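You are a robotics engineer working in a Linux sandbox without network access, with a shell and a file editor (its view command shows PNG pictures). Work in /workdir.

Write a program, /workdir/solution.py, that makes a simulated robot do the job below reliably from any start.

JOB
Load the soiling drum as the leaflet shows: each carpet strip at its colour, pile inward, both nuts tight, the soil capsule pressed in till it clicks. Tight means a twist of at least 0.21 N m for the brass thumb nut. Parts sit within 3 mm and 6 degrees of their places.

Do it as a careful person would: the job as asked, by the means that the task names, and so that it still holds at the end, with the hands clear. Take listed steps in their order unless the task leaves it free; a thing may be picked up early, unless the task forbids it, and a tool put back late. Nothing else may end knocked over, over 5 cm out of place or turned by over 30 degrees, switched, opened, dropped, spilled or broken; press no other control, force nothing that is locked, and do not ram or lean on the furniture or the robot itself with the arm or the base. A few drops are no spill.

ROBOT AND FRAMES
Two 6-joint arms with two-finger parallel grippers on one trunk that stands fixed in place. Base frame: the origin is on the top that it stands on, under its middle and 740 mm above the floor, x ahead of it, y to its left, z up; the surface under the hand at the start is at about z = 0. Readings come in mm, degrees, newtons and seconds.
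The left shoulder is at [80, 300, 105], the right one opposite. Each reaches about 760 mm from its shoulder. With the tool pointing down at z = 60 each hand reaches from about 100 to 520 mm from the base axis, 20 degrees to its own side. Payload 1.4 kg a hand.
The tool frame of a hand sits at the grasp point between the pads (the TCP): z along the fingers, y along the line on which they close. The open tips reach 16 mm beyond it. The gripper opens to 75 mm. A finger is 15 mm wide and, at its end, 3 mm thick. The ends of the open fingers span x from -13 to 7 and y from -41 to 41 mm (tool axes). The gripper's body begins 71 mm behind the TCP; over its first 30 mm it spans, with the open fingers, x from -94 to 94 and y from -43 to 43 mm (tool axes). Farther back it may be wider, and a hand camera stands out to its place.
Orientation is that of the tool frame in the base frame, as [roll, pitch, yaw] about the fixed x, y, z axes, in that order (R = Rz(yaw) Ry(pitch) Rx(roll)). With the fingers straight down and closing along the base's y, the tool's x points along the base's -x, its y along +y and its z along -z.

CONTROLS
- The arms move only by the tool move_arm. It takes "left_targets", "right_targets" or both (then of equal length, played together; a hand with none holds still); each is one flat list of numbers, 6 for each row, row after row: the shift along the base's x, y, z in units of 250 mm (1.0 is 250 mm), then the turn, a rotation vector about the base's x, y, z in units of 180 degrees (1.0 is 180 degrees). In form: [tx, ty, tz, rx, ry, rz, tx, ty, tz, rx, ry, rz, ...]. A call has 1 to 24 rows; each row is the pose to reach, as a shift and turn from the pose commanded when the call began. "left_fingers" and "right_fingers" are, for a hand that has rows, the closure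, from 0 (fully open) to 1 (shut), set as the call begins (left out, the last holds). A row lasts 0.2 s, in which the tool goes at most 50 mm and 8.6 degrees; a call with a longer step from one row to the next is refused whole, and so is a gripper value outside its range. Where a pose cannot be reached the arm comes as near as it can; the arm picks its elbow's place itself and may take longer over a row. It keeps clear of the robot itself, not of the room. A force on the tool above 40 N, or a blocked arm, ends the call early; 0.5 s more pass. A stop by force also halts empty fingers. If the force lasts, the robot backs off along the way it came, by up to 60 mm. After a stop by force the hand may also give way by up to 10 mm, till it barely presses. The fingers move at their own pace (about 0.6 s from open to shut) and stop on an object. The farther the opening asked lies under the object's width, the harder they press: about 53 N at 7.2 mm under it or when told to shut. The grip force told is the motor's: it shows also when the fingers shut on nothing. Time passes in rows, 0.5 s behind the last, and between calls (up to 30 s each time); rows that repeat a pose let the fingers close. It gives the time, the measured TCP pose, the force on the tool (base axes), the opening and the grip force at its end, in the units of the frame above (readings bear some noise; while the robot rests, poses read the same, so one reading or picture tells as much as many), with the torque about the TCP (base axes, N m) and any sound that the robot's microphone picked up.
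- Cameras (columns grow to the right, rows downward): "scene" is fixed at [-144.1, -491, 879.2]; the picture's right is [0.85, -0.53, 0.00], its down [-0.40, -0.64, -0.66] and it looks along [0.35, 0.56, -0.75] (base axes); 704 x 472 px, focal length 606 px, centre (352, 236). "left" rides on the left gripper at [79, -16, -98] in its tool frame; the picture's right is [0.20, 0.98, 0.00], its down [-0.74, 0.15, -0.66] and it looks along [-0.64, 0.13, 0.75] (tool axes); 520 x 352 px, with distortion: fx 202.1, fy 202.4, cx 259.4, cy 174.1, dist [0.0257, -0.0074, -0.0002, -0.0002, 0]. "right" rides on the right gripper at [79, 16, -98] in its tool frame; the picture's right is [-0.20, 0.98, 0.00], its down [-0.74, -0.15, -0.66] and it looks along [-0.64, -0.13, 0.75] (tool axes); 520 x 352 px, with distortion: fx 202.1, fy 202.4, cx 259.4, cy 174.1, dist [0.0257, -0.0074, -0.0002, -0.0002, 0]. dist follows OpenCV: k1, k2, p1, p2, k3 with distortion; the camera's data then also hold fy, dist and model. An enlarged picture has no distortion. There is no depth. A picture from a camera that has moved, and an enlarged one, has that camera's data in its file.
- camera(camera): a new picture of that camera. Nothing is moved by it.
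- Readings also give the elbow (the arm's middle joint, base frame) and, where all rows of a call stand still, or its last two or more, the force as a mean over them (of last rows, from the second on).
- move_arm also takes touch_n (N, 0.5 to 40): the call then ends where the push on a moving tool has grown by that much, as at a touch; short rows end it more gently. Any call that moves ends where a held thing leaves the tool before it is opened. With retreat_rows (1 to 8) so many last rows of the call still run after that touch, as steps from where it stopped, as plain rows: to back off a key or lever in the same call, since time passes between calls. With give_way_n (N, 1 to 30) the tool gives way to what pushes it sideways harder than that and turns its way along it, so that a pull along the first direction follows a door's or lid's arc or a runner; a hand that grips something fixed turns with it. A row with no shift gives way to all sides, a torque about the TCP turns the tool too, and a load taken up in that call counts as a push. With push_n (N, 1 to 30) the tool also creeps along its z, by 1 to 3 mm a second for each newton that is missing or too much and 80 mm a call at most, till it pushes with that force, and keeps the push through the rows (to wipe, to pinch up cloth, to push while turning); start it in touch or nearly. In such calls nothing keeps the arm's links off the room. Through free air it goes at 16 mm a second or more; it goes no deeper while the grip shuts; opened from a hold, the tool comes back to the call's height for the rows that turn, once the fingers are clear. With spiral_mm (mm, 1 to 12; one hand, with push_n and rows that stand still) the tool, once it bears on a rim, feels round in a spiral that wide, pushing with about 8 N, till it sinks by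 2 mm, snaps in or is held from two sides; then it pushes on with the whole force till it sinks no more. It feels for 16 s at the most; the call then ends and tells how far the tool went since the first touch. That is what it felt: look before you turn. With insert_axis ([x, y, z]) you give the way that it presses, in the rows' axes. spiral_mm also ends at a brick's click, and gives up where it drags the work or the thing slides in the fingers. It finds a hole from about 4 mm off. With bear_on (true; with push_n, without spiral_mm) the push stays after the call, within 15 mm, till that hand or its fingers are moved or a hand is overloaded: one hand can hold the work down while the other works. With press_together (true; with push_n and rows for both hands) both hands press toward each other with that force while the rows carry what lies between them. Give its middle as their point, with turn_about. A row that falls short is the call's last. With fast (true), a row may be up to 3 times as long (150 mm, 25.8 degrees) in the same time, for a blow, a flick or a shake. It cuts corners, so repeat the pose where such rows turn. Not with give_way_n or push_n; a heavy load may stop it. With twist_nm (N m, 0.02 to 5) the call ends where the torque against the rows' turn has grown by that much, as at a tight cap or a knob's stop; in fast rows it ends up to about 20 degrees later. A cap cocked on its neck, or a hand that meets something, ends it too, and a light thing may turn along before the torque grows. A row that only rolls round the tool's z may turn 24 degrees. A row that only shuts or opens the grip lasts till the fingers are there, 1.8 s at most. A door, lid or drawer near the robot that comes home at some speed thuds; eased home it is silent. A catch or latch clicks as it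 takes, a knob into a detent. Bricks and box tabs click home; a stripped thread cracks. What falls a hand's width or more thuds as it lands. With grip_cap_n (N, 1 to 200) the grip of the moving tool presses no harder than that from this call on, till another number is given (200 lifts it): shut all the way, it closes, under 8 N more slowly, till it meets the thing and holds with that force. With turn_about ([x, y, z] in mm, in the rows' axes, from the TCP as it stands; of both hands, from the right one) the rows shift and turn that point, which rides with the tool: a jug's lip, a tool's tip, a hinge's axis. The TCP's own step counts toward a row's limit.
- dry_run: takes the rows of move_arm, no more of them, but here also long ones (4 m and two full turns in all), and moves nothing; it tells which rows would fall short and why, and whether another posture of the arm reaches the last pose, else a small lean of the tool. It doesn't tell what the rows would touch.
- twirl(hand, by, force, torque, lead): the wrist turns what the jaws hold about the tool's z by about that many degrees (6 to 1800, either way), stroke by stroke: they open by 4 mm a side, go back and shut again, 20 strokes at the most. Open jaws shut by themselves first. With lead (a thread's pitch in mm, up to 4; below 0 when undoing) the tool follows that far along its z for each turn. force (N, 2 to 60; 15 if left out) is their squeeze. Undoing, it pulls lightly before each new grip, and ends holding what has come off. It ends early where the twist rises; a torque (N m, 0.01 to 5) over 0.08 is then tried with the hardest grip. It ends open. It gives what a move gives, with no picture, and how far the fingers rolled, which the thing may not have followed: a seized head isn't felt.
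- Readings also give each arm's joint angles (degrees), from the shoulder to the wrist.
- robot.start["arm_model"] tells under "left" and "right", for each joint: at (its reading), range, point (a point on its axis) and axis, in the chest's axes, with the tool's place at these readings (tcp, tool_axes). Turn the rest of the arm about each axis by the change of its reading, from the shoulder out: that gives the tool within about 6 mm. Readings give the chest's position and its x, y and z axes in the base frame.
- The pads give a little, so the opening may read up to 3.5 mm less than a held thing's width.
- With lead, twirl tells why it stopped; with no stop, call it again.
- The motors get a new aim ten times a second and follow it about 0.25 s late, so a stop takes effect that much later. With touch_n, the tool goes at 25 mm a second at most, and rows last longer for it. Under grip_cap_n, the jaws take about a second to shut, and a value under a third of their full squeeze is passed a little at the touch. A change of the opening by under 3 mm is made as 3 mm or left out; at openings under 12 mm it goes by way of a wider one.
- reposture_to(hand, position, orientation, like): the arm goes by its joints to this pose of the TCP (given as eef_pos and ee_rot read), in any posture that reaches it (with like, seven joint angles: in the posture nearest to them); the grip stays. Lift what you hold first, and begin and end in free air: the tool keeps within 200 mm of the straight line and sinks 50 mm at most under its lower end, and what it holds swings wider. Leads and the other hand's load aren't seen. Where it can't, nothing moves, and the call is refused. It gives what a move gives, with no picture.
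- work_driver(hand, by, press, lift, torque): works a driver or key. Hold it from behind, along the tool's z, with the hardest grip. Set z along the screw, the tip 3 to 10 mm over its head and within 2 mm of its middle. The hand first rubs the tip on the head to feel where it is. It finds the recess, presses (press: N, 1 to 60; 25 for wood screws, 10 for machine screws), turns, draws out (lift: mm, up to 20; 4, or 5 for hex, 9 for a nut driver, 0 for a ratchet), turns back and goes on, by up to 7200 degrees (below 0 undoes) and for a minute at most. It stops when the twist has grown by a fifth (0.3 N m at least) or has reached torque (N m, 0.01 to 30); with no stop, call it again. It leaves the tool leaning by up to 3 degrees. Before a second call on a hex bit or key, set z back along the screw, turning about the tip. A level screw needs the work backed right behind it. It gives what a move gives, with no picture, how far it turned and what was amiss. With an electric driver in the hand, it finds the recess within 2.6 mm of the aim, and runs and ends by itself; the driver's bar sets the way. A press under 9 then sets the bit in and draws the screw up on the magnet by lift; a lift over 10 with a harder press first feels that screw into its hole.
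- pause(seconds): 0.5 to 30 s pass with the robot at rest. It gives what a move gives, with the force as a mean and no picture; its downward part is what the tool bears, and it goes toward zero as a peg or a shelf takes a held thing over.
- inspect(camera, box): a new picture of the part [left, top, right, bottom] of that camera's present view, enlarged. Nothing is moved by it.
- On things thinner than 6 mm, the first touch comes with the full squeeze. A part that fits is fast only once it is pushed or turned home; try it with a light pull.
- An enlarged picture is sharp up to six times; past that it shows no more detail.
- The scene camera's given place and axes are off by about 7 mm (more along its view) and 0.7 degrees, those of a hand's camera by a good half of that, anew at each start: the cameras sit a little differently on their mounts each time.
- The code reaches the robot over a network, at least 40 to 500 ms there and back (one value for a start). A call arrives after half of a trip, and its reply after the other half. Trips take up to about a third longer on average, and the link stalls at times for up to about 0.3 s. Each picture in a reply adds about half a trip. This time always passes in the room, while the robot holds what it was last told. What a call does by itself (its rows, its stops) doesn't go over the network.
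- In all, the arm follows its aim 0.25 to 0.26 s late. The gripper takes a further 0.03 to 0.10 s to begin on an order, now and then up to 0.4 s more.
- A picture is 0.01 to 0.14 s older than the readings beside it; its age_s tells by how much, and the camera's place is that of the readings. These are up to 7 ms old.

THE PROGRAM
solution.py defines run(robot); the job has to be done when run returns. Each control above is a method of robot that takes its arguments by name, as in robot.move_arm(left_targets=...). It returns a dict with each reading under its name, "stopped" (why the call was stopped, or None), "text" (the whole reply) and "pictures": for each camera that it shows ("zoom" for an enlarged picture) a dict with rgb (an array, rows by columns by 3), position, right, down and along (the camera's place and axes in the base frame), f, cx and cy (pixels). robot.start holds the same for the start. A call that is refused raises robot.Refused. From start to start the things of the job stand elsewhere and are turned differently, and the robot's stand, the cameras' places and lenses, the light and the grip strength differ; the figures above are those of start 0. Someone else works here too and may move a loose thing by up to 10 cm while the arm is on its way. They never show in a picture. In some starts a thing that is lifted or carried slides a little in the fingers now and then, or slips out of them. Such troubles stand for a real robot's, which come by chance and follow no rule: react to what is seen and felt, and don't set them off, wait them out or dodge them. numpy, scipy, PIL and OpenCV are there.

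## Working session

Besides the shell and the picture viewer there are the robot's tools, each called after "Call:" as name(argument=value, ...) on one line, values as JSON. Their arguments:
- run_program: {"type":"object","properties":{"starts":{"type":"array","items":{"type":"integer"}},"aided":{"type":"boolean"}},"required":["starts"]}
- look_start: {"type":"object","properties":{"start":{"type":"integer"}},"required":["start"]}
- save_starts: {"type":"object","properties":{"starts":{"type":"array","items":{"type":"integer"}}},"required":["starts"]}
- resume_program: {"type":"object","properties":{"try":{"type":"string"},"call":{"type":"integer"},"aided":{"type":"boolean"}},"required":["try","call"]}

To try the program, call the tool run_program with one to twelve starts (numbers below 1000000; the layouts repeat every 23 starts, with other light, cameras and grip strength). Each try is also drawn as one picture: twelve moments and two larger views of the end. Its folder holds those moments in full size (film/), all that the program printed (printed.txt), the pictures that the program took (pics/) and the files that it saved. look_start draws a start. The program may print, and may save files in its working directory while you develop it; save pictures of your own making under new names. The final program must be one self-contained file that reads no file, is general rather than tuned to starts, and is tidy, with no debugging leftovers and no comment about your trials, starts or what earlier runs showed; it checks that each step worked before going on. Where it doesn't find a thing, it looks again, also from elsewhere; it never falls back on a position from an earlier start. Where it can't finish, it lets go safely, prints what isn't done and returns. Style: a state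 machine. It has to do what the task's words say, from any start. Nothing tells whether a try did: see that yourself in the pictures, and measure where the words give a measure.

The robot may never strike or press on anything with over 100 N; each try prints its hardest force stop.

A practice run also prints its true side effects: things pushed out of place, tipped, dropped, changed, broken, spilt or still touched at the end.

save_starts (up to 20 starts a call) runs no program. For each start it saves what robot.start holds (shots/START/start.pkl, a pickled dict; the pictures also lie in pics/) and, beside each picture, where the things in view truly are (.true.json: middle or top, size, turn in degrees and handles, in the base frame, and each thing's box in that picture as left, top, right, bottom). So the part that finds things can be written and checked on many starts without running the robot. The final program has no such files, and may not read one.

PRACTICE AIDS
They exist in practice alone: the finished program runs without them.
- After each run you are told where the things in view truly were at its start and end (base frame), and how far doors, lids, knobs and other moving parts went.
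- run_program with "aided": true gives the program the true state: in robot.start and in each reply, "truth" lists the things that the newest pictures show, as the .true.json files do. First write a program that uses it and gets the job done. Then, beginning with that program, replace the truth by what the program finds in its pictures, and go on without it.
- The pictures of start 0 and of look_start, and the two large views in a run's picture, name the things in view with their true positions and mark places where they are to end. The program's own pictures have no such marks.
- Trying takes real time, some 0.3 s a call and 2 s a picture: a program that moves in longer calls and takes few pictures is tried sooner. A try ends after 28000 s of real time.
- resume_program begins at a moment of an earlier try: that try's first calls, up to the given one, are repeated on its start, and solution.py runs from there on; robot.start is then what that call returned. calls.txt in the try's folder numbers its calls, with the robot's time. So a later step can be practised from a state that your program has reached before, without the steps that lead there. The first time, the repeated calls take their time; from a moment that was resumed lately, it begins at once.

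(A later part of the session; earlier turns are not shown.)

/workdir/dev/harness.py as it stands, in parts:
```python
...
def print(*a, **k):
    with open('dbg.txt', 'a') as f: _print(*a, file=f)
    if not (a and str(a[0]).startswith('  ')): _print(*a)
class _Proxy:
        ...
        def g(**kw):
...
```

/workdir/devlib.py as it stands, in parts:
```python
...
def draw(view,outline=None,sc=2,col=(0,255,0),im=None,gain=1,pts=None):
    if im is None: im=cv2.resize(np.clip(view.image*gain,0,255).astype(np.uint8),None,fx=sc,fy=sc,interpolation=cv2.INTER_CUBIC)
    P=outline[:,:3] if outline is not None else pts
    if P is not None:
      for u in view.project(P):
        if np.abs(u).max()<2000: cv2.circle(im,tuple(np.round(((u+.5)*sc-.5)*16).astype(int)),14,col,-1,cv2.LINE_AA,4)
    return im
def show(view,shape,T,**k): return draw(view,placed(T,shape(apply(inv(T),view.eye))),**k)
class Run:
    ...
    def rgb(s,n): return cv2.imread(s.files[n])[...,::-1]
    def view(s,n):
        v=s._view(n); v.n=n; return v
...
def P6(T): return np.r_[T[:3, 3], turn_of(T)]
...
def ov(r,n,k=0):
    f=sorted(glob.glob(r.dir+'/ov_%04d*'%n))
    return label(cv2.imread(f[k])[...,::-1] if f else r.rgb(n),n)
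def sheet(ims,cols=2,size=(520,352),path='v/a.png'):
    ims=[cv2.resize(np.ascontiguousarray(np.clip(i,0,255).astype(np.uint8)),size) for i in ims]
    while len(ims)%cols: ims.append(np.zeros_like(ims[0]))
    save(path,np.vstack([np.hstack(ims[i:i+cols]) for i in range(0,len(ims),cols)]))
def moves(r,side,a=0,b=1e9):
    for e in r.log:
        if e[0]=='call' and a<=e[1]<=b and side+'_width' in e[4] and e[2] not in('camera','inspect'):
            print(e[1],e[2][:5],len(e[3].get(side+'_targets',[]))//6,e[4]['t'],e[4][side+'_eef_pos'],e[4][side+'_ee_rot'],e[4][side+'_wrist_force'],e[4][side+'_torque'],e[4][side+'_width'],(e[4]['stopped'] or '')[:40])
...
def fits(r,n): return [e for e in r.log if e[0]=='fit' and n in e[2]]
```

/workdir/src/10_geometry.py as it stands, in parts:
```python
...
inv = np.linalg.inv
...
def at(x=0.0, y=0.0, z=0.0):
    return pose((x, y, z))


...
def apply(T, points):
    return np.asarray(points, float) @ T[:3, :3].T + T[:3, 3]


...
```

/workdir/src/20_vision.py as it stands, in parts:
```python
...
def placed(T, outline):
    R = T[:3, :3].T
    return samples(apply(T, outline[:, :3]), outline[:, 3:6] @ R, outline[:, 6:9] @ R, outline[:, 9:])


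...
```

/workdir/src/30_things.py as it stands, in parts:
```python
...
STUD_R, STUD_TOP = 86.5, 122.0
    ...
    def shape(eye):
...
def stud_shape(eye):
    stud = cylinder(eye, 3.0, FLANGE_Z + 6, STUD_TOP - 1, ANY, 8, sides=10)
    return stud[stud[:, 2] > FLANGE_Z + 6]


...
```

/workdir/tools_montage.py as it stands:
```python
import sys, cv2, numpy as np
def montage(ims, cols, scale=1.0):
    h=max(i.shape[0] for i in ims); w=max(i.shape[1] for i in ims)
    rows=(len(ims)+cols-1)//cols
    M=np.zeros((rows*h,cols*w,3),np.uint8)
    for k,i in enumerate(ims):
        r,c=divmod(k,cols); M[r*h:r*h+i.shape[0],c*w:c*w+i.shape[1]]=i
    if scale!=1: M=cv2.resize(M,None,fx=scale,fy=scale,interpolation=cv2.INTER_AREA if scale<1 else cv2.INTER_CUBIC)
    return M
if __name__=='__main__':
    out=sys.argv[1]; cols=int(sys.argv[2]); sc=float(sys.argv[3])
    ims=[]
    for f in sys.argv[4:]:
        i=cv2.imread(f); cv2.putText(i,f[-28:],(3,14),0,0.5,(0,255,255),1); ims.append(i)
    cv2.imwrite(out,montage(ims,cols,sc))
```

View /workdir/v/a.png

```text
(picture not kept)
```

```bash
cd /workdir; sed -n 60,254p src/30_things.py
```

```text
def studs_shape(eye):
    return np.vstack([placed(at(0, y), stud_shape(eye - (0, y, 0))) for y in (-STUD_R, STUD_R)])


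def strip_edge_shape(eye):
    """A strip seen edge on. Its origin is the middle of the backing's top, x points the way the pile faces."""
    near = np.sign(eye[1])
    parts = [line((-1, 25 * near, -STRIP_LENGTH), (1, 25 * near, -STRIP_LENGTH), UP, WARM, 10),
             line((3, 19 * near, 3 - STRIP_LENGTH), (7, 19 * near, 3 - STRIP_LENGTH), UP, WARM, 3),
             line((3, -19.5 * near, -2.5), (7, -19.5 * near, -2.5), -UP, WARM, 4),
             line((-1.5, 23 * near, 0), (-1.5, 9 * near, 0), (1, 0, 0), WARM, 5)]
    for x in (-1.5, 1.5):
        parts.append(line((x, 25 * near, 1 - STRIP_LENGTH), (x, 25 * near, -3), (-x, 0, 0), WARM, 14))
    if eye[0] > 0:
        parts.append(line((-1, -25 * near, 0), (1, -25 * near, 0), -UP, WARM, 6))
    else:
        parts += [line((-1.5, 22 * near, -STRIP_LENGTH), (-1.5, -22 * near, -STRIP_LENGTH), (1, 0, 0), WARM, 8),
                  line((9, 19 * near, 6 - STRIP_LENGTH), (9, 19 * near, -6), (-1, 0, 0), WARM, 8)]
    return np.vstack(parts)


def strip_top_shape(eye):
    parts = []
    for way in (-1, 1):
        parts.append(line((-1, 25 * way, 0), (1, 25 * way, 0), (0, -way, 0), WARM, 4))
    z = 0 if eye[0] > 0 else FLANGE_Z - FLOOR_Z - STRIP_LENGTH
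    return np.vstack(parts + [line((-1.5, -20, z), (-1.5, 20, z), (1, 0, 0), WARM, 10)])


def strip_face_shape(eye):
    """The upper part of a strip, seen from before or behind."""
    far = -1.5 * np.sign(eye[0])
    parts = [line((far, -23, 0), (far, 23, 0), (-far, 0, 0), WARM, 12)]
    for way in (-1, 1):
        x = far if eye[1] * way > 25 else -far
        parts.append(line((x, 25 * way, -2), (x, 25 * way, -30), (0, -way, 0), TAN, 8))
    return np.vstack(parts)


def pile_colour(view, T):
    """The colour of the pile of the strip at T, or None."""
    red, green, blue = np.median(view.read(view.project(apply(T, grid((3, 5, 7), span(16, 2), (-2,))))), 0)
    if red < 1.25 * blue:
        return None
    return "red" if red - green > 1.8 * (green - blue) else "cream"


def rack_outline():
    """The six strips' backings and the red piles. The rack's x axis points the way the piles face."""
    parts = []
    for colour, places in RACK.items():
        for T in places:
            edges = [line((-1.5, -22, 0), (-1.5, 22, 0), -UP, ANY, 6)]
            for way in (-1, 1):
                edges.append(line((0, 25 * way, -3), (0, 25 * way, -36), (0, -way, 0), TAN, 4))
                if colour == "red":
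                    edges.append(line((5, 20 * way, -5), (5, 20 * way, -30), (0, -way, 0), RED, 2))
            parts.append(placed(T, np.vstack(edges)))
    return np.vstack(parts)


RACK_OUTLINE = rack_outline()


def rack_shape(eye):
    return RACK_OUTLINE


def tumbler_shape(eye):
    """The tumbler's balls. It stands on three; its x axis points at one of the upper ones."""
    parts = []
    for middle in BALLS:
        rim = ball(eye, middle, BALL_R, YELLOW, 20)
        rays = unit(rim[:, :3] - eye)
        for other, radius in [(UP * TUMBLER_Z, CORE_R)] + [(b, BALL_R - 0.1) for b in BALLS]:
            covered = norm(np.cross(rays, other - eye), axis=1) < radius
            if radius == CORE_R:
                covered &= norm(rim[:, :3] - eye, axis=1) > norm(other - eye) - 14
            rim, rays = rim[~covered], rays[~covered]
        parts.append(rim)
    return np.vstack(parts)


def ring_rim_shape(eye):
    return cylinder(eye, RING_OUTER, 1, RING_HEIGHT - 1, RED, 60)


def ring_shape(eye):
    return np.vstack([ring_rim_shape(eye), cylinder(eye, RING_INNER, 1, RING_HEIGHT - 1, RED, 60, hollow=True)])


def knob_shape(eye):
    return cylinder(eye, KNOB_R, LID_TOP, KNOB_TOP, DARK, 36, sides=6)


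HOLE_OUTLINE = np.vstack([circle(6.2, LID_TOP, ANY, 20), circle(3.9, LID_TOP, ANY, 12)])


def holes_shape(eye):
    """The rims of the lid's holes, which lie on its y axis."""
    return np.vstack([placed(at(0, y), HOLE_OUTLINE) for y in (-STUD_R, STUD_R)])


def near_hole_shape(eye):
    return placed(at(0, np.copysign(STUD_R, eye[1])), HOLE_OUTLINE)


def lid_body_shape(eye):
    return np.vstack([knob_shape(eye), circle(LID_R, 1.3, ANY, 60), circle(LID_R, LID_TOP, ANY, 60)])


def lid_shape(eye):
    return np.vstack([lid_body_shape(eye), holes_shape(eye)])


def nut_shape(eye):
    bore = circle(3.3, NUT_HEIGHT - 0.9, ANY, 16)
    return np.vstack([cylinder(eye, NUT_R, KNURL_Z, NUT_HEIGHT - 0.2, YELLOW, 60), bore, circle(4.2, NUT_HEIGHT, ANY, 16)])


def head_shape(eye):
    """The capsule's green head. The origin is the middle of its top."""
    return cylinder(eye, HEAD_R, 1.4 - HEAD_HEIGHT, -0.8, GREEN, 48, sides=3)


def capsule_shape(eye):
    shank = cylinder(eye, SHANK_R, 1.5 - CAPSULE_LENGTH, -HEAD_HEIGHT, ANY, 24, sides=10)
    return np.vstack([head_shape(eye), shank[shank[:, 2] < -32]])


# ---------------------------------------------------------------- finding things by colour

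HUES = {"red": (-22, 11), "orange": (8, 29), "yellow": (29, 68), "green": (85, 170)}


def colour_mask(view, name, saturation=0.42, value=45):
    hsv = cv2.cvtColor(cv2.GaussianBlur(view.image, (0, 0), 0.8), cv2.COLOR_RGB2HSV)
    low, high = HUES[name]
    return ((hsv[..., 0] - low) % 360 < high - low) & (hsv[..., 1] > saturation) & (hsv[..., 2] > value)


def dark_mask(view):
    grey = cv2.GaussianBlur(view.image, (0, 0), 0.8).max(-1)
    return grey < 0.55 * np.median(grey[:len(grey) // 2])


def merged(mask, pixels):
    return cv2.morphologyEx(mask.astype(np.uint8), cv2.MORPH_CLOSE, np.ones((pixels, pixels), np.uint8))


def blobs(view, mask, z, least, most):
    """The mask's patches as points at the height z, those with a face between least and most mm2."""
    count, labels, stats, middles = cv2.connectedComponentsWithStats(mask.astype(np.uint8))
    found = []
    for i in range(1, count):
        middle = view.on_level(middles[i], z)[0]
        face = stats[i, cv2.CC_STAT_AREA] / view.scale(middle) ** 2
        if least < face < most and stats[i, cv2.CC_STAT_AREA] > 8 and on_bench(middle):
            found.append(view.on_level(np.argwhere(labels == i)[:, ::-1], z))
    return found


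def on_bench(point):
    """Whether a point lies in the part of the top that the arms can work on."""
    return -40 < point[0] < 600 and min(norm(point[:2] - (60, 300)), norm(point[:2] - (60, -300))) < 600


def find_drum(view):
    """Each red patch may be a mark; the drum is where rim and marks then fit."""
    fits = []
    for patch in blobs(view, colour_mask(view, "red"), FLANGE_Z, 90, 600):
        middle = patch.mean(0)
        across = bearing(np.linalg.eigh(np.cov(patch[:, :2].T))[1][:, 0])
        for yaw in (across, across + 180):
            poses = [pose(view.eye + (middle - view.eye) * (1 + further)) @ rz(yaw + turn)
                     @ pose(turn=(roll, pitch, 0)) @ at(MARK_R, 0, -FLANGE_Z)
                     for further, turn, roll, pitch in grid(span(0.18, 0.03), span(12, 3), span(3, 3), span(6, 3))]
            start = search(view, drum_shape, poses, 4.0)
            fits.append(Fit([(view, drum_shape)], start, (20, 20, 20, 3, 3, 5), (6, 4, 3, 1.5, 1)))
    fits = [fit for fit in fits if fit.share > 0.5 and fit.hits > 100 and tilt_of(fit.T) < 10]
    return max(fits, key=lambda fit: fit.hits).T if fits else None


def find_rack(view):
    """The largest red patch is the row of red strips."""
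    patches = blobs(view, colour_mask(view, "red", value=25), RACK_Z - 20, 700, 9000)
    if not patches:
        return None
    middle = max(patches, key=len).mean(0)
    coarse = search(view, rack_shape, around(at(*middle[:2]), 5, 55, 55, 0, span(178, 5)), 5)
    fine = search(view, rack_shape, around(coarse, 2, 10, 6, 8, span(4, 2)), 2)
    fit = Fit([(view, rack_shape)], fine, (10, 10, 5, 1, 1, 3), (4, 3, 2))
    dbg('rack', P6(coarse), P6(fit.T), fit.hits, fit.share)
    return fit.T if fit.share > 0.55 and fit.hits > 50 else None
```

```bash
cd /workdir; for d in runs/027_start* runs/026_start*; do echo $d $(awk '/== place seal ring/{f=1} /== find lid/{f=0} f' $d/dbg.txt | grep "lag\|aim\|] check" | head -3 | cut -d']' -f2-3 | cut -c1-60| tr '\n' ' '); done; rm -f v/a.png; python3 - <<'E'
from devlib import *
r=Run('027_start111')
moves(r,'left',276,283)
sheet([ov(r,276),ov(r,285),r.rgb(305),ov(r,305,1)])
E
```

```text
runs/027_start101 aim [ 0.13 -0.04 85.58 0.04 0.18 -79.16] lag 4.6106319242325355 [ 0.6 -0.3 -0.4] check [ 0.58 0.3 -1.34 0.06 0.23 -0. ] 0.6236559139784
runs/027_start104 aim [ -0.85 -0.28 85.21 -0.03 0.11 -69.58] lag 4.557839757193506 [-0.7 -1.2 2.8] check [ 0.16 -0.16 -1.25 0.3 0.15 -0. ] 0.5952380952380
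runs/027_start105 aim [ -0.29 1.08 85.44 -0.07 0.18 -79.46] lag 2.946143354548738 [ 1. -1. 1.3] check [ 0.54 0.28 -1.28 0.05 0.21 -0. ] 0.6477272727272
runs/027_start106 aim [ 0.05 0.51 85.68 -0.07 -0.02 -134.76] lag 3.39975601166924 [0. 0.4 3.1] check [-0.04 0.01 -1.28 0.01 0.05 -0. ] 0.6097560975609
runs/027_start107
runs/027_start108 aim [ -0.58 0.26 86.23 0.16 -0.04 -65.24] lag 3.2062792984143726 [0.3 0.1 2. ] check [ 0.66 -0.65 -1.25 0.12 0.33 0. ] 0.5357142857142
runs/027_start109 aim [ 0.36 -0.01 86.63 -0.16 -0.06 -57.52] lag 3.316982730307089 [-0.7 0.7 0.3] check [ 0.73 0.27 -1.32 0.04 -0.02 -0. ] 0.5542168674698
runs/027_start110 aim [ -0.09 0.47 86.75 -0.02 0.05 -65.51] lag 1.6819980732912114 [-0.2 -0.3 0.6] check [ 0.63 -1.06 -1.28 0.1 0.15 -0. ] 0.4767441860465
runs/027_start111 aim [ 0.17 0.21 87.01 -0.04 -0.2 -46.31] lag 4.131756026933559 [-0.7 0.1 1.9] check [-2.18 1. 1.28 -0.66 -1.74 0. ] 0.7710843373493
runs/027_start112
runs/027_start113
runs/027_start114 aim [ -0.27 0.54 86.61 -0.08 -0.04 -31.75] lag 2.8888634435490843 [ 0.6 -1.2 3.5] check [ 1.36 -0.48 -1.49 0.33 0.08 0. ] 0.5909090909090
runs/026_start100 aim [ -0.29 0.04 86.39 -0.18 -0.03 -80.81] lag 3.8020474688300965 [0.3 0.8 3.7] check [ 0.19 -0.86 -1.32 0.45 0.1 0. ] 0.6222222222222
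runs/026_start101
runs/026_start102 aim [ -0.5 0.4 84.79 -0.03 0.33 -133.41] lag 3.0537624764701405 [ 1.4 -0.7 2.7] check [ 0.53 -0.12 -1.38 0.28 0.25 -0. ] 0.5326086956521
runs/026_start103 aim [ 0.46 0.84 85.74 0.02 0.04 -77.97] lag 1.651788651689543 [ 0. -1.2 0.9] check [ 0.92 0.68 -1.24 0.16 0.37 0. ] 0.6222222222222
runs/026_start104 aim [ -0.34 0.26 86.3 -0.04 -0.09 -66.84] lag 5.228383916941212 [-2.6 0.2 1.4] check [ 0.74 0.07 -1.22 0.29 0.16 0. ] 0.5632183908045
runs/026_start105 aim [ -0.08 -0.59 86.67 0.04 0.07 -75.26] lag 2.874792078478265 [-0.1 0. 2. ] check [ 0.04 -0.77 -1.24 0.14 0.33 0. ] 0.5632183908045
runs/026_start106
runs/026_start107
277 move_ 2 387.3 [223.7, 121.0, 107.1] [-176.9, 7.8, 98.3] [0.3, -0.5, -1.3] [0.0, 0.06, 0.04] 9.9 
278 move_ 2 388.3 [224.6, 120.7, 107.2] [-177.4, 7.7, 98.3] [0.6, -0.4, -0.5] [0.0, 0.07, -0.02] 9.9 
279 move_ 2 389.3 [224.0, 121.3, 106.1] [-177.2, 7.7, 98.3] [-1.1, -0.6, -0.5] [0.03, 0.04, 0.03] 9.9 
280 move_ 5 390.9 [223.6, 120.8, 99.4] [-177.2, 7.9, 98.6] [-0.7, 0.1, 1.9] [-0.02, -0.08, -0.03] 9.9 
281 move_ 5 392.6 [220.6, 120.5, 98.6] [-176.6, 7.5, 98.7] [0.1, -1.1, 1.2] [0.04, 0.02, -0.02] 15.8 
282 move_ 4 394.0 [224.4, 119.4, 139.2] [-177.0, 7.8, 98.6] [-0.3, 0.1, 0.6] [-0.05, 0.0, 0.02] 15.8 
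283 move_ 3 395.2 [225.3, 119.2, 161.9] [-177.1, 8.0, 98.6] [0.0, 0.8, -0.7] [-0.07, 0.04, 0.02] 15.8 
```

View /workdir/v/a.png

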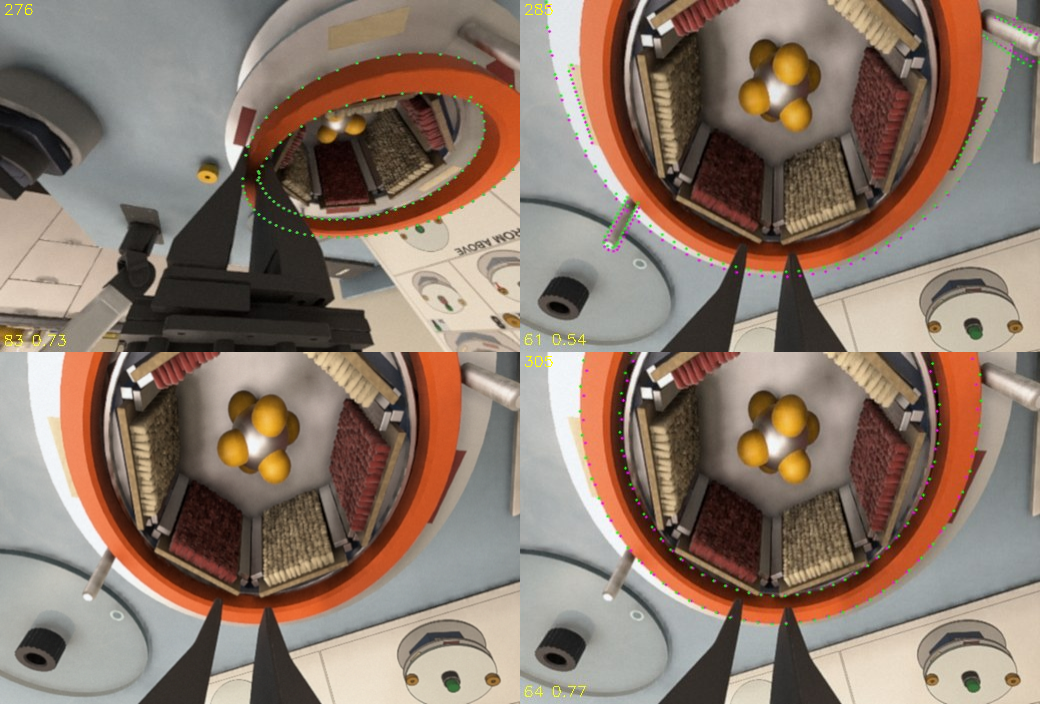

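```bash
cd /workdir; for s in 101 104 106 110; do echo == $s; grep "tighten\|stroke\| nut \[" runs/027_start$s/dbg.txt | cut -c1-125 | sed 's/thumb nut//' | awk '/stroke/{n++; l=$0; next} {if(l){print n" strokes, last:",l; l=""; n=0}; print}' | head -24; done
```

```text
== 101
  [372 503s] nut [ -0.43   1.13 108.29   0.42  -0.33  -0.  ] 0.75
11 strokes, last:   [434 635s] stroke 7.411609775118322 [  0.2    0.04 124.79] [0.03, -0.12, -0.08]
  [439 645s] tighten  1 23.659392279006084 [-0.14, -0.26, -0.07] stopped in row 10 (left hand): the torque grew by 
  [445 652s] tighten  1 2.1917556655314456 [-0.08, 0.18, -0.09] stopped in row 3 (left hand): the torque grew by t
  [451 662s] nut [ -0.86   0.85 102.17   0.42   0.69   0.  ] 0.77
  [485 704s] nut [ -1.69  -0.1  108.69   0.22  -1.11  -0.  ] 0.74
10 strokes, last:   [543 829s] stroke 165.6808128051733 [ -1.09  -2.   125.82] [-0.01, 0.03, -0.03]
  [549 841s] tighten  2 24.28936776665347 [-0.27, -0.15, 0.0] stopped in row 10 (left hand): the torque grew by 
  [554 849s] tighten  2 9.231530633872296 [0.06, 0.08, -0.12] stopped in row 5 (left hand): the torque grew by t
  [559 857s] tighten  2 9.438697419849603 [-0.14, -0.14, -0.05] stopped in row 5 (left hand): the torque grew by t
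  [565 865s] tighten  2 8.939628608084803 [-0.05, 0.09, -0.08] stopped in row 5 (left hand): the torque grew by t
  [570 873s] tighten  2 8.327966097485842 [-0.08, -0.01, -0.05] stopped in row 4 (left hand): the torque grew by t
  [575 880s] tighten  2 8.913032674131642 [-0.05, -0.08, -0.05] stopped in row 5 (left hand): the torque grew by t
  [581 889s] tighten  2 8.4405999518859 [0.14, 0.22, -0.08] stopped in row 5 (left hand): the torque grew by t
  [586 896s] tighten  2 9.040923502219414 [-0.08, -0.02, -0.09] stopped in row 5 (left hand): the torque grew by t
  [593 905s] nut [ -1.7    0.04 102.8    0.57  -0.65  -0.  ] 0.76
1 strokes, last:   [602 917s] stroke 12.143831091216398 [  2.04   2.12 126.27] [0.09, -0.01, -0.06]
  [607 925s] tighten  2 8.440819757679378 [-0.13, -0.19, -0.02] stopped in row 4 (left hand): the torque grew by t
  [612 932s] tighten  2 8.840735672641074 [-0.11, 0.08, -0.07] stopped in row 5 (left hand): the torque grew by t
  [617 940s] tighten  2 8.747655132671753 [0.03, 0.14, -0.06] stopped in row 5 (left hand): the torque grew by t
  [622 947s] tighten  2 8.323780643982673 [0.03, 0.11, -0.08] stopped in row 5 (left hand): the torque grew by t
  [627 954s] tighten  2 7.912796445137161 [0.09, 0.08, -0.06] stopped in row 5 (left hand): the torque grew by t
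  [632 961s] tighten  2 8.129969011990454 [-0.28, -0.19, -0.06] stopped in row 5 (left hand): the torque grew by t
  [637 969s] tighten  2 8.129289431467868 [-0.12, -0.1, -0.05] stopped in row 4 (left hand): the torque grew by t
== 104
  [363 618s] nut [ -0.6    0.94 108.17   0.33   1.17  -0.  ] 0.85
10 strokes, last:   [423 763s] stroke 213.14056598958575 [  0.23  -0.1  124.64] [-0.02, 0.05, 0.04]
  [429 777s] tighten  1 18.33526615074433 [-0.04, -0.02, 0.04] stopped in row 8 (left hand): the torque grew by t
  [434 785s] tighten  1 0.8042172449295322 [0.02, -0.12, -0.05] stopped in row 3 (left hand): the torque grew by t
  [440 796s] nut [ -0.77   0.7  102.13   0.41   1.06   0.  ] 0.83
  [478 860s] nut [ -1.24  -0.24 108.57   0.39   0.17  -0.  ] 0.82
10 strokes, last:   [532 996s] stroke 141.30572163833594 [  0.3   -1.89 125.02] [0.02, 0.09, -0.07]
  [538 1011s] tighten  2 29.63582027336747 [0.37, 0.31, -0.01] stopped in row 13 (left hand): the torque grew by 
  [543 1020s] tighten  2 1.3022745208999709 [0.29, 0.28, -0.02] stopped in row 3 (left hand): the torque grew by t
  [549 1029s] nut [ -1.96  -0.02 103.92  -0.05   0.66   0.  ] 0.87
  [553 1034s] nut [ -0.87   0.85 103.47   0.45   0.63  -0.  ] 0.8
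  [561 1048s] tighten  1 0.8189210701414709 [0.0, -0.17, -0.08] stopped in row 3 (left hand): the torque grew by t
  [567 1059s] nut [ -0.85   0.85 103.35   0.4    0.58  -0.  ] 0.79
== 106
  [362 568s] nut [ -0.76   0.91 107.9    0.19   0.55   0.  ] 0.76
10 strokes, last:   [421 706s] stroke 214.71881294281116 [ -0.45   0.23 123.95] [0.02, -0.01, -0.05]
  [427 717s] tighten  1 8.309230322634392 [-0.02, -0.1, 0.03] stopped in row 5 (left hand): the torque grew by t
  [432 725s] tighten  1 1.5027167110598612 [0.17, 0.03, 0.0] stopped in row 3 (left hand): the torque grew by t
  [438 735s] nut [ -0.59   0.7  101.77   0.31   0.76  -0.  ] 0.77
  [548 916s] nut [ -0.98  -0.1  108.4    0.9    0.2   -0.  ] 0.79
10 strokes, last:   [603 1049s] stroke 127.10887471731854 [  0.11  -2.06 125.33] [-0.04, 0.0, -0.01]
  [609 1063s] tighten  2 26.388961020682046 [-0.02, 0.01, 0.12] stopped in row 12 (left hand): the torque grew by 
  [614 1071s] tighten  2 1.298925430164104 [0.14, 0.04, -0.07] stopped in row 3 (left hand): the torque grew by t
  [620 1079s] nut [ -1.56  -0.29 102.22  -0.09  -0.19   0.  ] 0.73
  [624 1084s] nut [ -0.77   0.81 102.75   0.5    1.15   0.  ] 0.77
  [631 1096s] tighten  1 0.009421328322360978 [-0.02, -0.21, 0.04] stopped in row 3 (left hand): the torque grew by 
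  [637 1106s] nut [ -1.41   1.39 104.67   0.67   0.8   -0.  ] 0.89
== 110
  [446 756s] nut [ -0.76   0.48 106.45  -1.5    0.6    0.  ] 0.67
11 strokes, last:   [506 904s] stroke 24.822425094277293 [  0.38   1.35 125.17] [0.09, 0.03, 0.03]
  [512 915s] tighten  1 8.701769900430918 [-0.08, -0.06, 0.01] stopped in row 4 (left hand): the torque grew by t
  [516 923s] tighten  1 11.306754006665614 [-0.23, -0.41, -0.03] stopped in row 6 (left hand): the torque grew by t
  [521 931s] tighten  1 1.2957016574693512 [0.0, -0.19, -0.07] stopped in row 3 (left hand): the torque grew by t
  [527 942s] nut [ -0.29   0.67 100.21  -0.51   0.36   0.  ] 0.64
  [579 1030s] nut [ -2.13  -0.66 106.84   0.07  -0.52   0.  ] 0.67
11 strokes, last:   [647 1194s] stroke 48.99384350230987 [  1.75   1.38 125.72] [0.08, 0.02, -0.01]
  [652 1208s] tighten  2 34.585877085489045 [-0.27, -0.22, -0.01] stopped in row 14 (left hand): the torque grew by 
  [657 1216s] tighten  2 5.603572960408854 [-0.25, -0.22, 0.0] stopped in row 4 (left hand): the torque grew by t
  [663 1226s] tighten  2 5.1047365777690175 [-0.34, -0.29, 0.09] stopped in row 4 (left hand): the torque grew by t
  [668 1235s] tighten  2 1.298773017958581 [-0.35, -0.51, 0.0] stopped in row 3 (left hand): the torque grew by t
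  [674 1244s] nut [ -2.12   0.17 102.74  -0.36  -0.14   0.  ] 0.72
  [678 1249s] nut [ -1.4    1.02 104.26   0.09   1.4    0.  ] 0.83
  [686 1264s] tighten  1 0.7990867010537102 [0.07, 0.22, -0.09] stopped in row 3 (left hand): the torque grew by t
  [692 1274s] nut [ -0.31   0.63 102.95   0.55  -0.09  -0.  ] 0.76
```

```bash
cd /workdir; for s in 105 108 109 114; do echo $s $(grep "tighten" runs/027_start$s/dbg.txt | awk '{printf "%s:%.0f ", $6,$7}' | cut -c1-150); done; for s in 106 108 110; do echo == $s; grep -B14 -A1 "does not go onto" runs/027_start$s/dbg.txt | grep -v "== \|stopped\|fit " | cut -c1-125; done
```

```text
105 1:19 1:2 2:25 2:13 2:13 2:14 2:14 2:15 2:16 2:15 2:18 2:18 2:18 2:18 2:18 2:19 2:19 2:19 2:19 2:20 2:20 2:20 2:21 2:2 1:2
108 1:35 1:3 2:24 2:10 2:10 2:10 2:9 2:9 2:9 2:9 2:9 2:9 2:9 2:9 2:10 2:10 2:11 2:11 2:11 2:11 2:11 2:10 2:10 2:11 2:11 2:11 2:14 2:14 2:14 2:14 2:14 2:13
109 1:18 1:10 1:10 1:10 1:11 1:11 1:12 1:12 1:13 1:13 1:13 1:13 1:13 1:13 1:13 1:13 1:13 1:13 1:13 1:13 1:13 1:12 1:12 1:13 1:13 1:13 1:13 1:13 1:13 1:13
114 1:9 1:4 2:30 2:10 2:10 2:11 2:11 2:12 2:13 2:13 2:13 2:13 2:13 2:13 2:13 2:13 2:12 2:13 2:14 2:14 2:14 2:14 2:14 2:14 2:14 2:14 2:14 2:15 2:14 2:15 2:
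== 106
  [476 788s] held up [-0.71  0.42  1.55 -0.18 -0.14 -0.07] [-0.9  0.5 -1. ]
  [477 794s] stirred [-0.08 -0.05  0.86 -0.27 -0.12 -0.1 ] [ 0.7 -0.9  1.5]
  [478 796s] held up [-0.67 -0.43  0.28 -1.2  -1.07 -0.2 ] [0.1 0.5 6.8]
  [479 801s] stirred [-0.44 -0.2   0.23 -1.39 -1.32 -0.22] [-0.2 -0.6  6.6]
  [481 805s] held up [-1.48  0.92  0.93 -0.87 -0.68 -0.1 ] [-1.2  0.5 -0.3]
  [483 806s] held [-0.47  0.06  0.43  0.66  0.23  0.  ] 0.76 0.45279774089202496 26.5
  [483 806s] now [ -1.22   1.44 137.13   0.32  -0.27 -22.81]
thumb nut 2, place: it does not go onto its stud
--
  [516 858s] held up [-0.78  1.76  2.09  1.26  0.79  0.02] [ 0.  -0.1  0.4]
  [517 864s] stirred [-0.7   1.19  1.33  1.09  0.54 -0.08] [ 1.4 -1.4  2.3]
  [520 869s] held up [-1.99  3.05  4.01  1.15  0.71 -0.01] [-0.9  1.1 -0.9]
  [521 874s] stirred [-0.97  0.83  1.    1.06  0.74  0.2 ] [ 1.3 -1.4  2.7]
  [522 876s] held up [-0.78  0.87  0.53  0.8   0.51 -0.02] [-0.5  0.5  5.9]
  [524 877s] held [-0.21 -0.01  0.18  0.14  0.27  0.  ] 0.7 0.44229040305107303 26.5
  [524 877s] now [ -0.97   1.08 123.37  -1.8   -1.91 -22.51]
thumb nut 2, place: it does not go onto its stud
== 108
  [453 769s] stirred [-1.    1.48  0.51  0.38 -0.01 -0.3 ] [0.5 0.1 2.7]
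  [455 773s] held up [-2.59  3.37  0.81 -0.06 -0.38 -0.41] [ 0.6 -0.9  0.7]
  [456 778s] stirred [-2.03  2.11  0.26 -0.07 -0.2  -0.1 ] [ 0.  -1.3  3.2]
  [458 782s] held up [-4.08  4.3   0.53 -0.06 -0.19 -0.08] [ 0.6 -0.1 -0.1]
  [460 783s] held [-0.16 -0.09  0.   -0.24  0.4  -0.  ] 0.74 0.4437761093076987 25.3
  [460 783s] now [ -3.12   2.85 136.36  -0.75   0.04  48.64]
thumb nut 2, place: it does not go onto its stud
== 110
  [550 983s] stirred [-1.8   2.29  0.6  -0.53 -0.38  0.28] [ 0.6 -0.6  0.8]
  [552 986s] held up [-3.45  3.97  1.09 -0.24 -0.11  0.02] [ 1.1 -0.2  0.4]
  [553 992s] stirred [-2.69  3.65  0.55 -0.34 -0.34  0.16] [ 0.9 -1.2  1.7]
  [555 996s] held up [-4.77  5.68  1.59  0.11  0.08  0.08] [ 0.   0.6 -0.3]
  [557 997s] held [ 0.33 -0.34 -0.3  -0.21 -0.52 -0.  ] 0.7 0.49411939116611375 26.4
  [557 997s] now [ -2.41   3.8  137.31  -0.22  -0.65  44.88]
thumb nut 2, place: it does not go onto its stud
```

```bash
cd /workdir; for s in 101 104 105 106 108 109 110 114; do echo == $s; awk '/== place thumb/{f=1} /== check thumb/{f=0} f' runs/027_start$s/dbg.txt | grep "drum left\|aim\|now\|] held \[" | cut -c1-100 | awk '/held \[/{h=$1; next} /drum/{d=$0; next} /aim/{print d; print "     ",h,$0; next} {print "     ",$0}'; done
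```

```text
== 101
  [357 488s] drum left [-0.13  0.55 -0.3   0.27  0.04 -0.29] 222 0.64 0.19
      [358   [362 492s] aim [ 0.07 -0.02  0.42 -0.03 -0.28  0.12]
         [363] stopped: stopped in row 4 (left hand): the force on the tool changed by as much as was aske
         [363] stopped in row 4 (left hand): the force on the tool changed by as much as was asked; the co
        [365 496s] now [ -1.55   1.41 111.49   0.43   0.44  29.15]
  [470 684s] drum left [-0.68 -0.77  0.41 -0.19  0.62  0.62] 178 0.56 0.19
      [471   [473 687s] aim [-0.14 -0.04  0.47 -0.06 -0.33  0.13]
         [474] stopped: stopped in row 5 (left hand): the force on the tool changed by as much as was aske
         [474] stopped in row 5 (left hand): the force on the tool changed by as much as was asked; the co
         [475] stopped: stopped in row 3 (left hand): the force on the tool changed by as much as was aske
         [475] stopped in row 3 (left hand): the force on the tool changed by as much as was asked; the co
        [478 696s] now [ -1.68   0.59 114.1    0.12   0.3   52.25]
== 104
  [346 592s] drum left [-0.02  0.35 -0.27  0.11  0.19 -0.27] 211 0.6 0.2
      [347   [351 599s] aim [-0.92  0.42 -0.15 -0.07 -0.   -0.01]
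         [352] stopped: stopped in row 4 (left hand): the force on the tool changed by as much as was aske
         [352] stopped in row 4 (left hand): the force on the tool changed by as much as was asked; the co
         [353] stopped: stopped in row 4 (left hand): the force on the tool changed by as much as was aske
         [353] stopped in row 4 (left hand): the force on the tool changed by as much as was asked; the co
        [356 609s] now [ -1.47   0.48 112.98   0.17   0.2   27.77]
  [457 823s] drum left [-0.65 -0.37  0.31 -0.35  0.48  0.41] 161 0.57 0.19
      [458   [462 829s] aim [ 0.5   0.93 -0.75  0.22 -0.17  0.06]
         [463] stopped: stopped in row 4 (left hand): the force on the tool changed by as much as was aske
         [463] stopped in row 4 (left hand): the force on the tool changed by as much as was asked; the co
         [464] stopped: stopped in row 3 (left hand): the force on the tool changed by as much as was aske
         [464] stopped in row 3 (left hand): the force on the tool changed by as much as was asked; the co
         [466] stopped: stopped in row 5 (left hand): the force on the tool changed by as much as was aske
         [466] stopped in row 5 (left hand): the force on the tool changed by as much as was asked; the co
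         [467] stopped: stopped in row 3 (left hand): the force on the tool changed by as much as was aske
         [467] stopped in row 3 (left hand): the force on the tool changed by as much as was asked; the co
         [469] stopped: stopped in row 4 (left hand): the force on the tool changed by as much as was aske
         [469] stopped in row 4 (left hand): the force on the tool changed by as much as was asked; the co
        [471 851s] now [ -0.8   -0.54 111.66   0.28   0.09  49.9 ]
== 105
  [354 570s] drum left [ 0.26  0.54 -0.05  0.2   0.14 -0.19] 217 0.62 0.21
      [355   [359 576s] aim [-0.3   0.19 -0.51  0.01 -0.1   0.02]
        [361 578s] now [ -1.22   0.7  112.86  -0.02   0.39  17.41]
  [465 794s] drum left [-0.97 -0.51  0.32 -0.03  0.55  0.42] 186 0.55 0.19
      [466   [469 799s] aim [ 0.5   0.25  0.19  0.13 -0.26  0.2 ]
         [470] stopped: stopped in row 4 (left hand): the force on the tool changed by as much as was aske
         [470] stopped in row 4 (left hand): the force on the tool changed by as much as was asked; the co
         [471] stopped: stopped in row 3 (left hand): the force on the tool changed by as much as was aske
         [471] stopped in row 3 (left hand): the force on the tool changed by as much as was asked; the co
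        [474 809s] now [ -1.35   0.7  113.75   0.6   -0.08  57.39]
== 106
  [347 550s] drum left [-1.25 -0.76  0.19  0.19  0.11 -0.29] 200 0.57 0.21
      [348   [352 556s] aim [ 0.1   0.49 -1.05 -0.02  0.03 -0.08]
         [353] stopped: stopped in row 5 (left hand): the force on the tool changed by as much as was aske
         [353] stopped in row 5 (left hand): the force on the tool changed by as much as was asked; the co
        [355 559s] now [ -0.9    0.86 111.38   0.46   0.32  27.48]
  [469 779s] drum left [-0.28  0.27  0.46 -0.06  0.57  0.63] 151 0.52 0.22
      [470   [474 785s] aim [-0.41  0.06  1.33  0.13 -0.33  0.01]
         [475] stopped: stopped in row 5 (left hand): the force on the tool changed by as much as was aske
         [475] stopped in row 5 (left hand): the force on the tool changed by as much as was asked; the co
         [476] stopped: stopped in row 3 (left hand): the force on the tool changed by as much as was aske
         [476] stopped in row 3 (left hand): the force on the tool changed by as much as was asked; the co
         [480] stopped: stopped in row 5 (left hand): the force on the tool changed by as much as was aske
         [480] stopped in row 5 (left hand): the force on the tool changed by as much as was asked; the co
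         [481] stopped: stopped in row 4 (left hand): the force on the tool changed by as much as was aske
         [481] stopped in row 4 (left hand): the force on the tool changed by as much as was asked; the co
        [483 806s] now [ -1.22   1.44 137.13   0.32  -0.27 -22.81]
  [509 849s] drum left [ 0.04  0.32  0.35 -0.2   0.59  0.47] 137 0.49 0.18
      [510   [514 855s] aim [ 0.7  -0.12 -1.55 -0.09  0.07 -0.15]
         [515] stopped: stopped in row 5 (left hand): the force on the tool changed by as much as was aske
         [515] stopped in row 5 (left hand): the force on the tool changed by as much as was asked; the co
         [516] stopped: stopped in row 5 (left hand): the force on the tool changed by as much as was aske
         [516] stopped in row 5 (left hand): the force on the tool changed by as much as was asked; the co
         [518] stopped: stopped in row 3 (left hand): the force on the tool changed by as much as was aske
         [518] stopped in row 3 (left hand): the force on the tool changed by as much as was asked; the co
         [519] stopped: stopped in row 3 (left hand): the force on the tool changed by as much as was aske
         [519] stopped in row 3 (left hand): the force on the tool changed by as much as was asked; the co
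         [520] stopped: stopped in row 4 (left hand): the force on the tool changed by as much as was aske
         [520] stopped in row 4 (left hand): the force on the tool changed by as much as was asked; the co
        [524 877s] now [ -0.97   1.08 123.37  -1.8   -1.91 -22.51]
  [528 882s] drum left [-0.66 -0.58 -0.09  0.05 -0.01 -0.12] 159 0.51 0.19
      [529   [533 888s] aim [ 0.1  -0.24  0.34  0.01  0.03 -0.07]
         [534] stopped: stopped in row 6 (left hand): the force on the tool changed by as much as was aske
         [534] stopped in row 6 (left hand): the force on the tool changed by as much as was asked; the co
         [535] stopped: stopped in row 3 (left hand): the force on the tool changed by as much as was aske
         [535] stopped in row 3 (left hand): the force on the tool changed by as much as was asked; the co
         [537] stopped: stopped in row 4 (left hand): the force on the tool changed by as much as was aske
         [537] stopped in row 4 (left hand): the force on the tool changed by as much as was asked; the co
         [538] stopped: stopped in row 5 (left hand): the force on the tool changed by as much as was aske
         [538] stopped in row 5 (left hand): the force on the tool changed by as much as was asked; the co
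        [541 907s] now [ -1.2    0.35 112.28  -0.18  -0.56 -22.41]
== 108
  [339 543s] drum left [-0.37 -0.02 -0.21  0.01  0.1  -0.36] 193 0.55 0.23
      [340   [342 546s] aim [-0.22  0.09 -0.12  0.26 -0.01 -0.1 ]
        [344 548s] now [ -1.06   1.61 111.73  -0.13  -0.31  10.99]
         [345] stopped: stopped in row 3 (left hand): the force on the tool changed by as much as was aske
         [345] stopped in row 3 (left hand): the force on the tool changed by as much as was asked; the co
  [445 754s] drum left [-0.48 -0.78  0.13 -0.29  0.56  0.47] 140 0.51 0.19
      [446   [450 760s] aim [ 0.16  1.32 -1.1   0.07 -0.03  0.24]
         [451] stopped: stopped in row 5 (left hand): the force on the tool changed by as much as was aske
         [451] stopped in row 5 (left hand): the force on the tool changed by as much as was asked; the co
         [452] stopped: stopped in row 4 (left hand): the force on the tool changed by as much as was aske
         [452] stopped in row 4 (left hand): the force on the tool changed by as much as was asked; the co
         [454] stopped: stopped in row 5 (left hand): the force on the tool changed by as much as was aske
         [454] stopped in row 5 (left hand): the force on the tool changed by as much as was asked; the co
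         [455] stopped: stopped in row 4 (left hand): the force on the tool changed by as much as was aske
         [455] stopped in row 4 (left hand): the force on the tool changed by as much as was asked; the co
         [457] stopped: stopped in row 5 (left hand): the force on the tool changed by as much as was aske
         [457] stopped in row 5 (left hand): the force on the tool changed by as much as was asked; the co
         [458] stopped: stopped in row 5 (left hand): the force on the tool changed by as much as was aske
         [458] stopped in row 5 (left hand): the force on the tool changed by as much as was asked; the co
        [460 783s] now [ -3.12   2.85 136.36  -0.75   0.04  48.64]
  [464 787s] drum left [-0.06 -0.58  0.15 -0.1   0.01 -0.1 ] 134 0.5 0.2
      [465   [467 791s] aim [ 0.32  0.46  0.02 -0.02  0.23  0.15]
         [470] stopped: stopped in row 4 (left hand): the force on the tool changed by as much as was aske
         [470] stopped in row 4 (left hand): the force on the tool changed by as much as was asked; the co
         [471] stopped: stopped in row 4 (left hand): the force on the tool changed by as much as was aske
         [471] stopped in row 4 (left hand): the force on the tool changed by as much as was asked; the co
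        [474 809s] now [ -2.09   0.7  112.79   0.06  -0.39  48.78]
== 109
  [325 544s] drum left [-1.03 -0.6   0.24  0.22  0.12 -0.51] 210 0.6 0.2
      [326   [330 550s] aim [-0.16 -0.1  -0.37 -0.12 -0.03  0.08]
         [331] stopped: stopped in row 5 (left hand): the force on the tool changed by as much as was aske
         [331] stopped in row 5 (left hand): the force on the tool changed by as much as was asked; the co
         [332] stopped: stopped in row 3 (left hand): the force on the tool changed by as much as was aske
         [332] stopped in row 3 (left hand): the force on the tool changed by as much as was asked; the co
         [334] stopped: stopped in row 4 (left hand): the force on the tool changed by as much as was aske
         [334] stopped in row 4 (left hand): the force on the tool changed by as much as was asked; the co
        [336 562s] now [ -1.14   2.02 112.77   0.14   1.2  -56.98]
== 110
  [428 728s] drum left [-1.4  -0.38  0.26  0.25  0.27 -0.46] 188 0.53 0.23
      [429   [433 734s] aim [ 0.23  0.16 -0.68  0.14 -0.01 -0.01]
         [434] stopped: stopped in row 5 (left hand): the force on the tool changed by as much as was aske
         [434] stopped in row 5 (left hand): the force on the tool changed by as much as was asked; the co
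         [435] stopped: stopped in row 3 (left hand): the force on the tool changed by as much as was aske
         [435] stopped in row 3 (left hand): the force on the tool changed by as much as was asked; the co
         [437] stopped: stopped in row 3 (left hand): the force on the tool changed by as much as was aske
         [437] stopped in row 3 (left hand): the force on the tool changed by as much as was asked; the co
        [439 747s] now [ -1.25   2.27 112.71   0.88   0.28 -30.68]
  [544 970s] drum left [-0.   -0.53  0.14 -0.33  0.54  0.55] 130 0.48 0.21
      [545   [547 974s] aim [ 0.14  0.54  0.   -0.16 -0.08  0.16]
         [548] stopped: stopped in row 6 (left hand): the force on the tool changed by as much as was aske
         [548] stopped in row 6 (left hand): the force on the tool changed by as much as was asked; the co
         [549] stopped: stopped in row 3 (left hand): the force on the tool changed by as much as was aske
         [549] stopped in row 3 (left hand): the force on the tool changed by as much as was asked; the co
         [551] stopped: stopped in row 5 (left hand): the force on the tool changed by as much as was aske
         [551] stopped in row 5 (left hand): the force on the tool changed by as much as was asked; the co
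         [552] stopped: stopped in row 3 (left hand): the force on the tool changed by as much as was aske
         [552] stopped in row 3 (left hand): the force on the tool changed by as much as was asked; the co
         [554] stopped: stopped in row 5 (left hand): the force on the tool changed by as much as was aske
         [554] stopped in row 5 (left hand): the force on the tool changed by as much as was asked; the co
         [555] stopped: stopped in row 5 (left hand): the force on the tool changed by as much as was aske
         [555] stopped in row 5 (left hand): the force on the tool changed by as much as was asked; the co
        [557 997s] now [ -2.41   3.8  137.31  -0.22  -0.65  44.88]
  [561 1002s] drum left [-0.46 -0.16 -0.46  0.05 -0.03 -0.05] 115 0.43 0.23
      [562   [566 1009s] aim [ 0.23  0.83  0.31 -0.13 -0.05  0.04]
         [567] stopped: stopped in row 3 (left hand): the force on the tool changed by as much as was aske
         [567] stopped in row 3 (left hand): the force on the tool changed by as much as was asked; the co
         [568] stopped: stopped in row 3 (left hand): the force on the tool changed by as much as was aske
         [568] stopped in row 3 (left hand): the force on the tool changed by as much as was asked; the co
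         [570] stopped: stopped in row 4 (left hand): the force on the tool changed by as much as was aske
         [570] stopped in row 4 (left hand): the force on the tool changed by as much as was asked; the co
        [572 1021s] now [ -1.16   0.46 112.7    0.74   0.02  44.69]
== 114
  [319 522s] drum left [-0.01 -0.02 -0.4   0.25  0.05 -0.23] 215 0.62 0.21
      [320   [323 526s] aim [ 0.35  0.07 -0.34 -0.15  0.01 -0.02]
         [324] stopped: stopped in row 5 (left hand): the force on the tool changed by as much as was aske
         [324] stopped in row 5 (left hand): the force on the tool changed by as much as was asked; the co
        [326 530s] now [ -0.27   0.65 110.93   0.02   0.51  22.36]
  [433 738s] drum left [-0.87 -0.48  0.51 -0.21  0.53  0.33] 173 0.54 0.19
      [434   [436 741s] aim [-0.09 -0.02  0.12 -0.12  0.09 -0.08]
         [437] stopped: stopped in row 6 (left hand): the force on the tool changed by as much as was aske
         [437] stopped in row 6 (left hand): the force on the tool changed by as much as was asked; the co
         [438] stopped: stopped in row 4 (left hand): the force on the tool changed by as much as was aske
         [438] stopped in row 4 (left hand): the force on the tool changed by as much as was asked; the co
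        [440 746s] now [ -1.14   0.21 114.7    0.28   0.15  54.4 ]
```

```bash
cd /workdir; rm -f v/a.png; python3 - <<'E'
from devlib import *
r=Run('027_start110')
job=None
def crop(im,c,h=70,sc=4):
    x,y=np.round(c).astype(int); x=np.clip(x,h*3//2,im.shape[1]-h*3//2); y=np.clip(y,h,im.shape[0]-h)
    return im[y-h:y+h,x-h*3//2:x+h*3//2]
f=fits(r,544)[0]; drum=f[3]; print(P6(drum))
v=r.view(545); g=fits(r,545)[0]
im=show(v,nut_shape,g[4],sc=2); im=draw(v,placed(drum@at(0,-STUD_R),stud_shape(apply(inv(drum@at(0,-STUD_R)),v.eye))),im=im,col=(255,0,255))
v2=r.view(674); im2=show(v2,nut_shape,drum@at(0,-STUD_R,102),sc=2)
sheet([ov(r,544),im,im2,ov(r,673)],2,(650,440))
E
```

```text
[299.14  98.48   0.     0.     0.     2.43]
```

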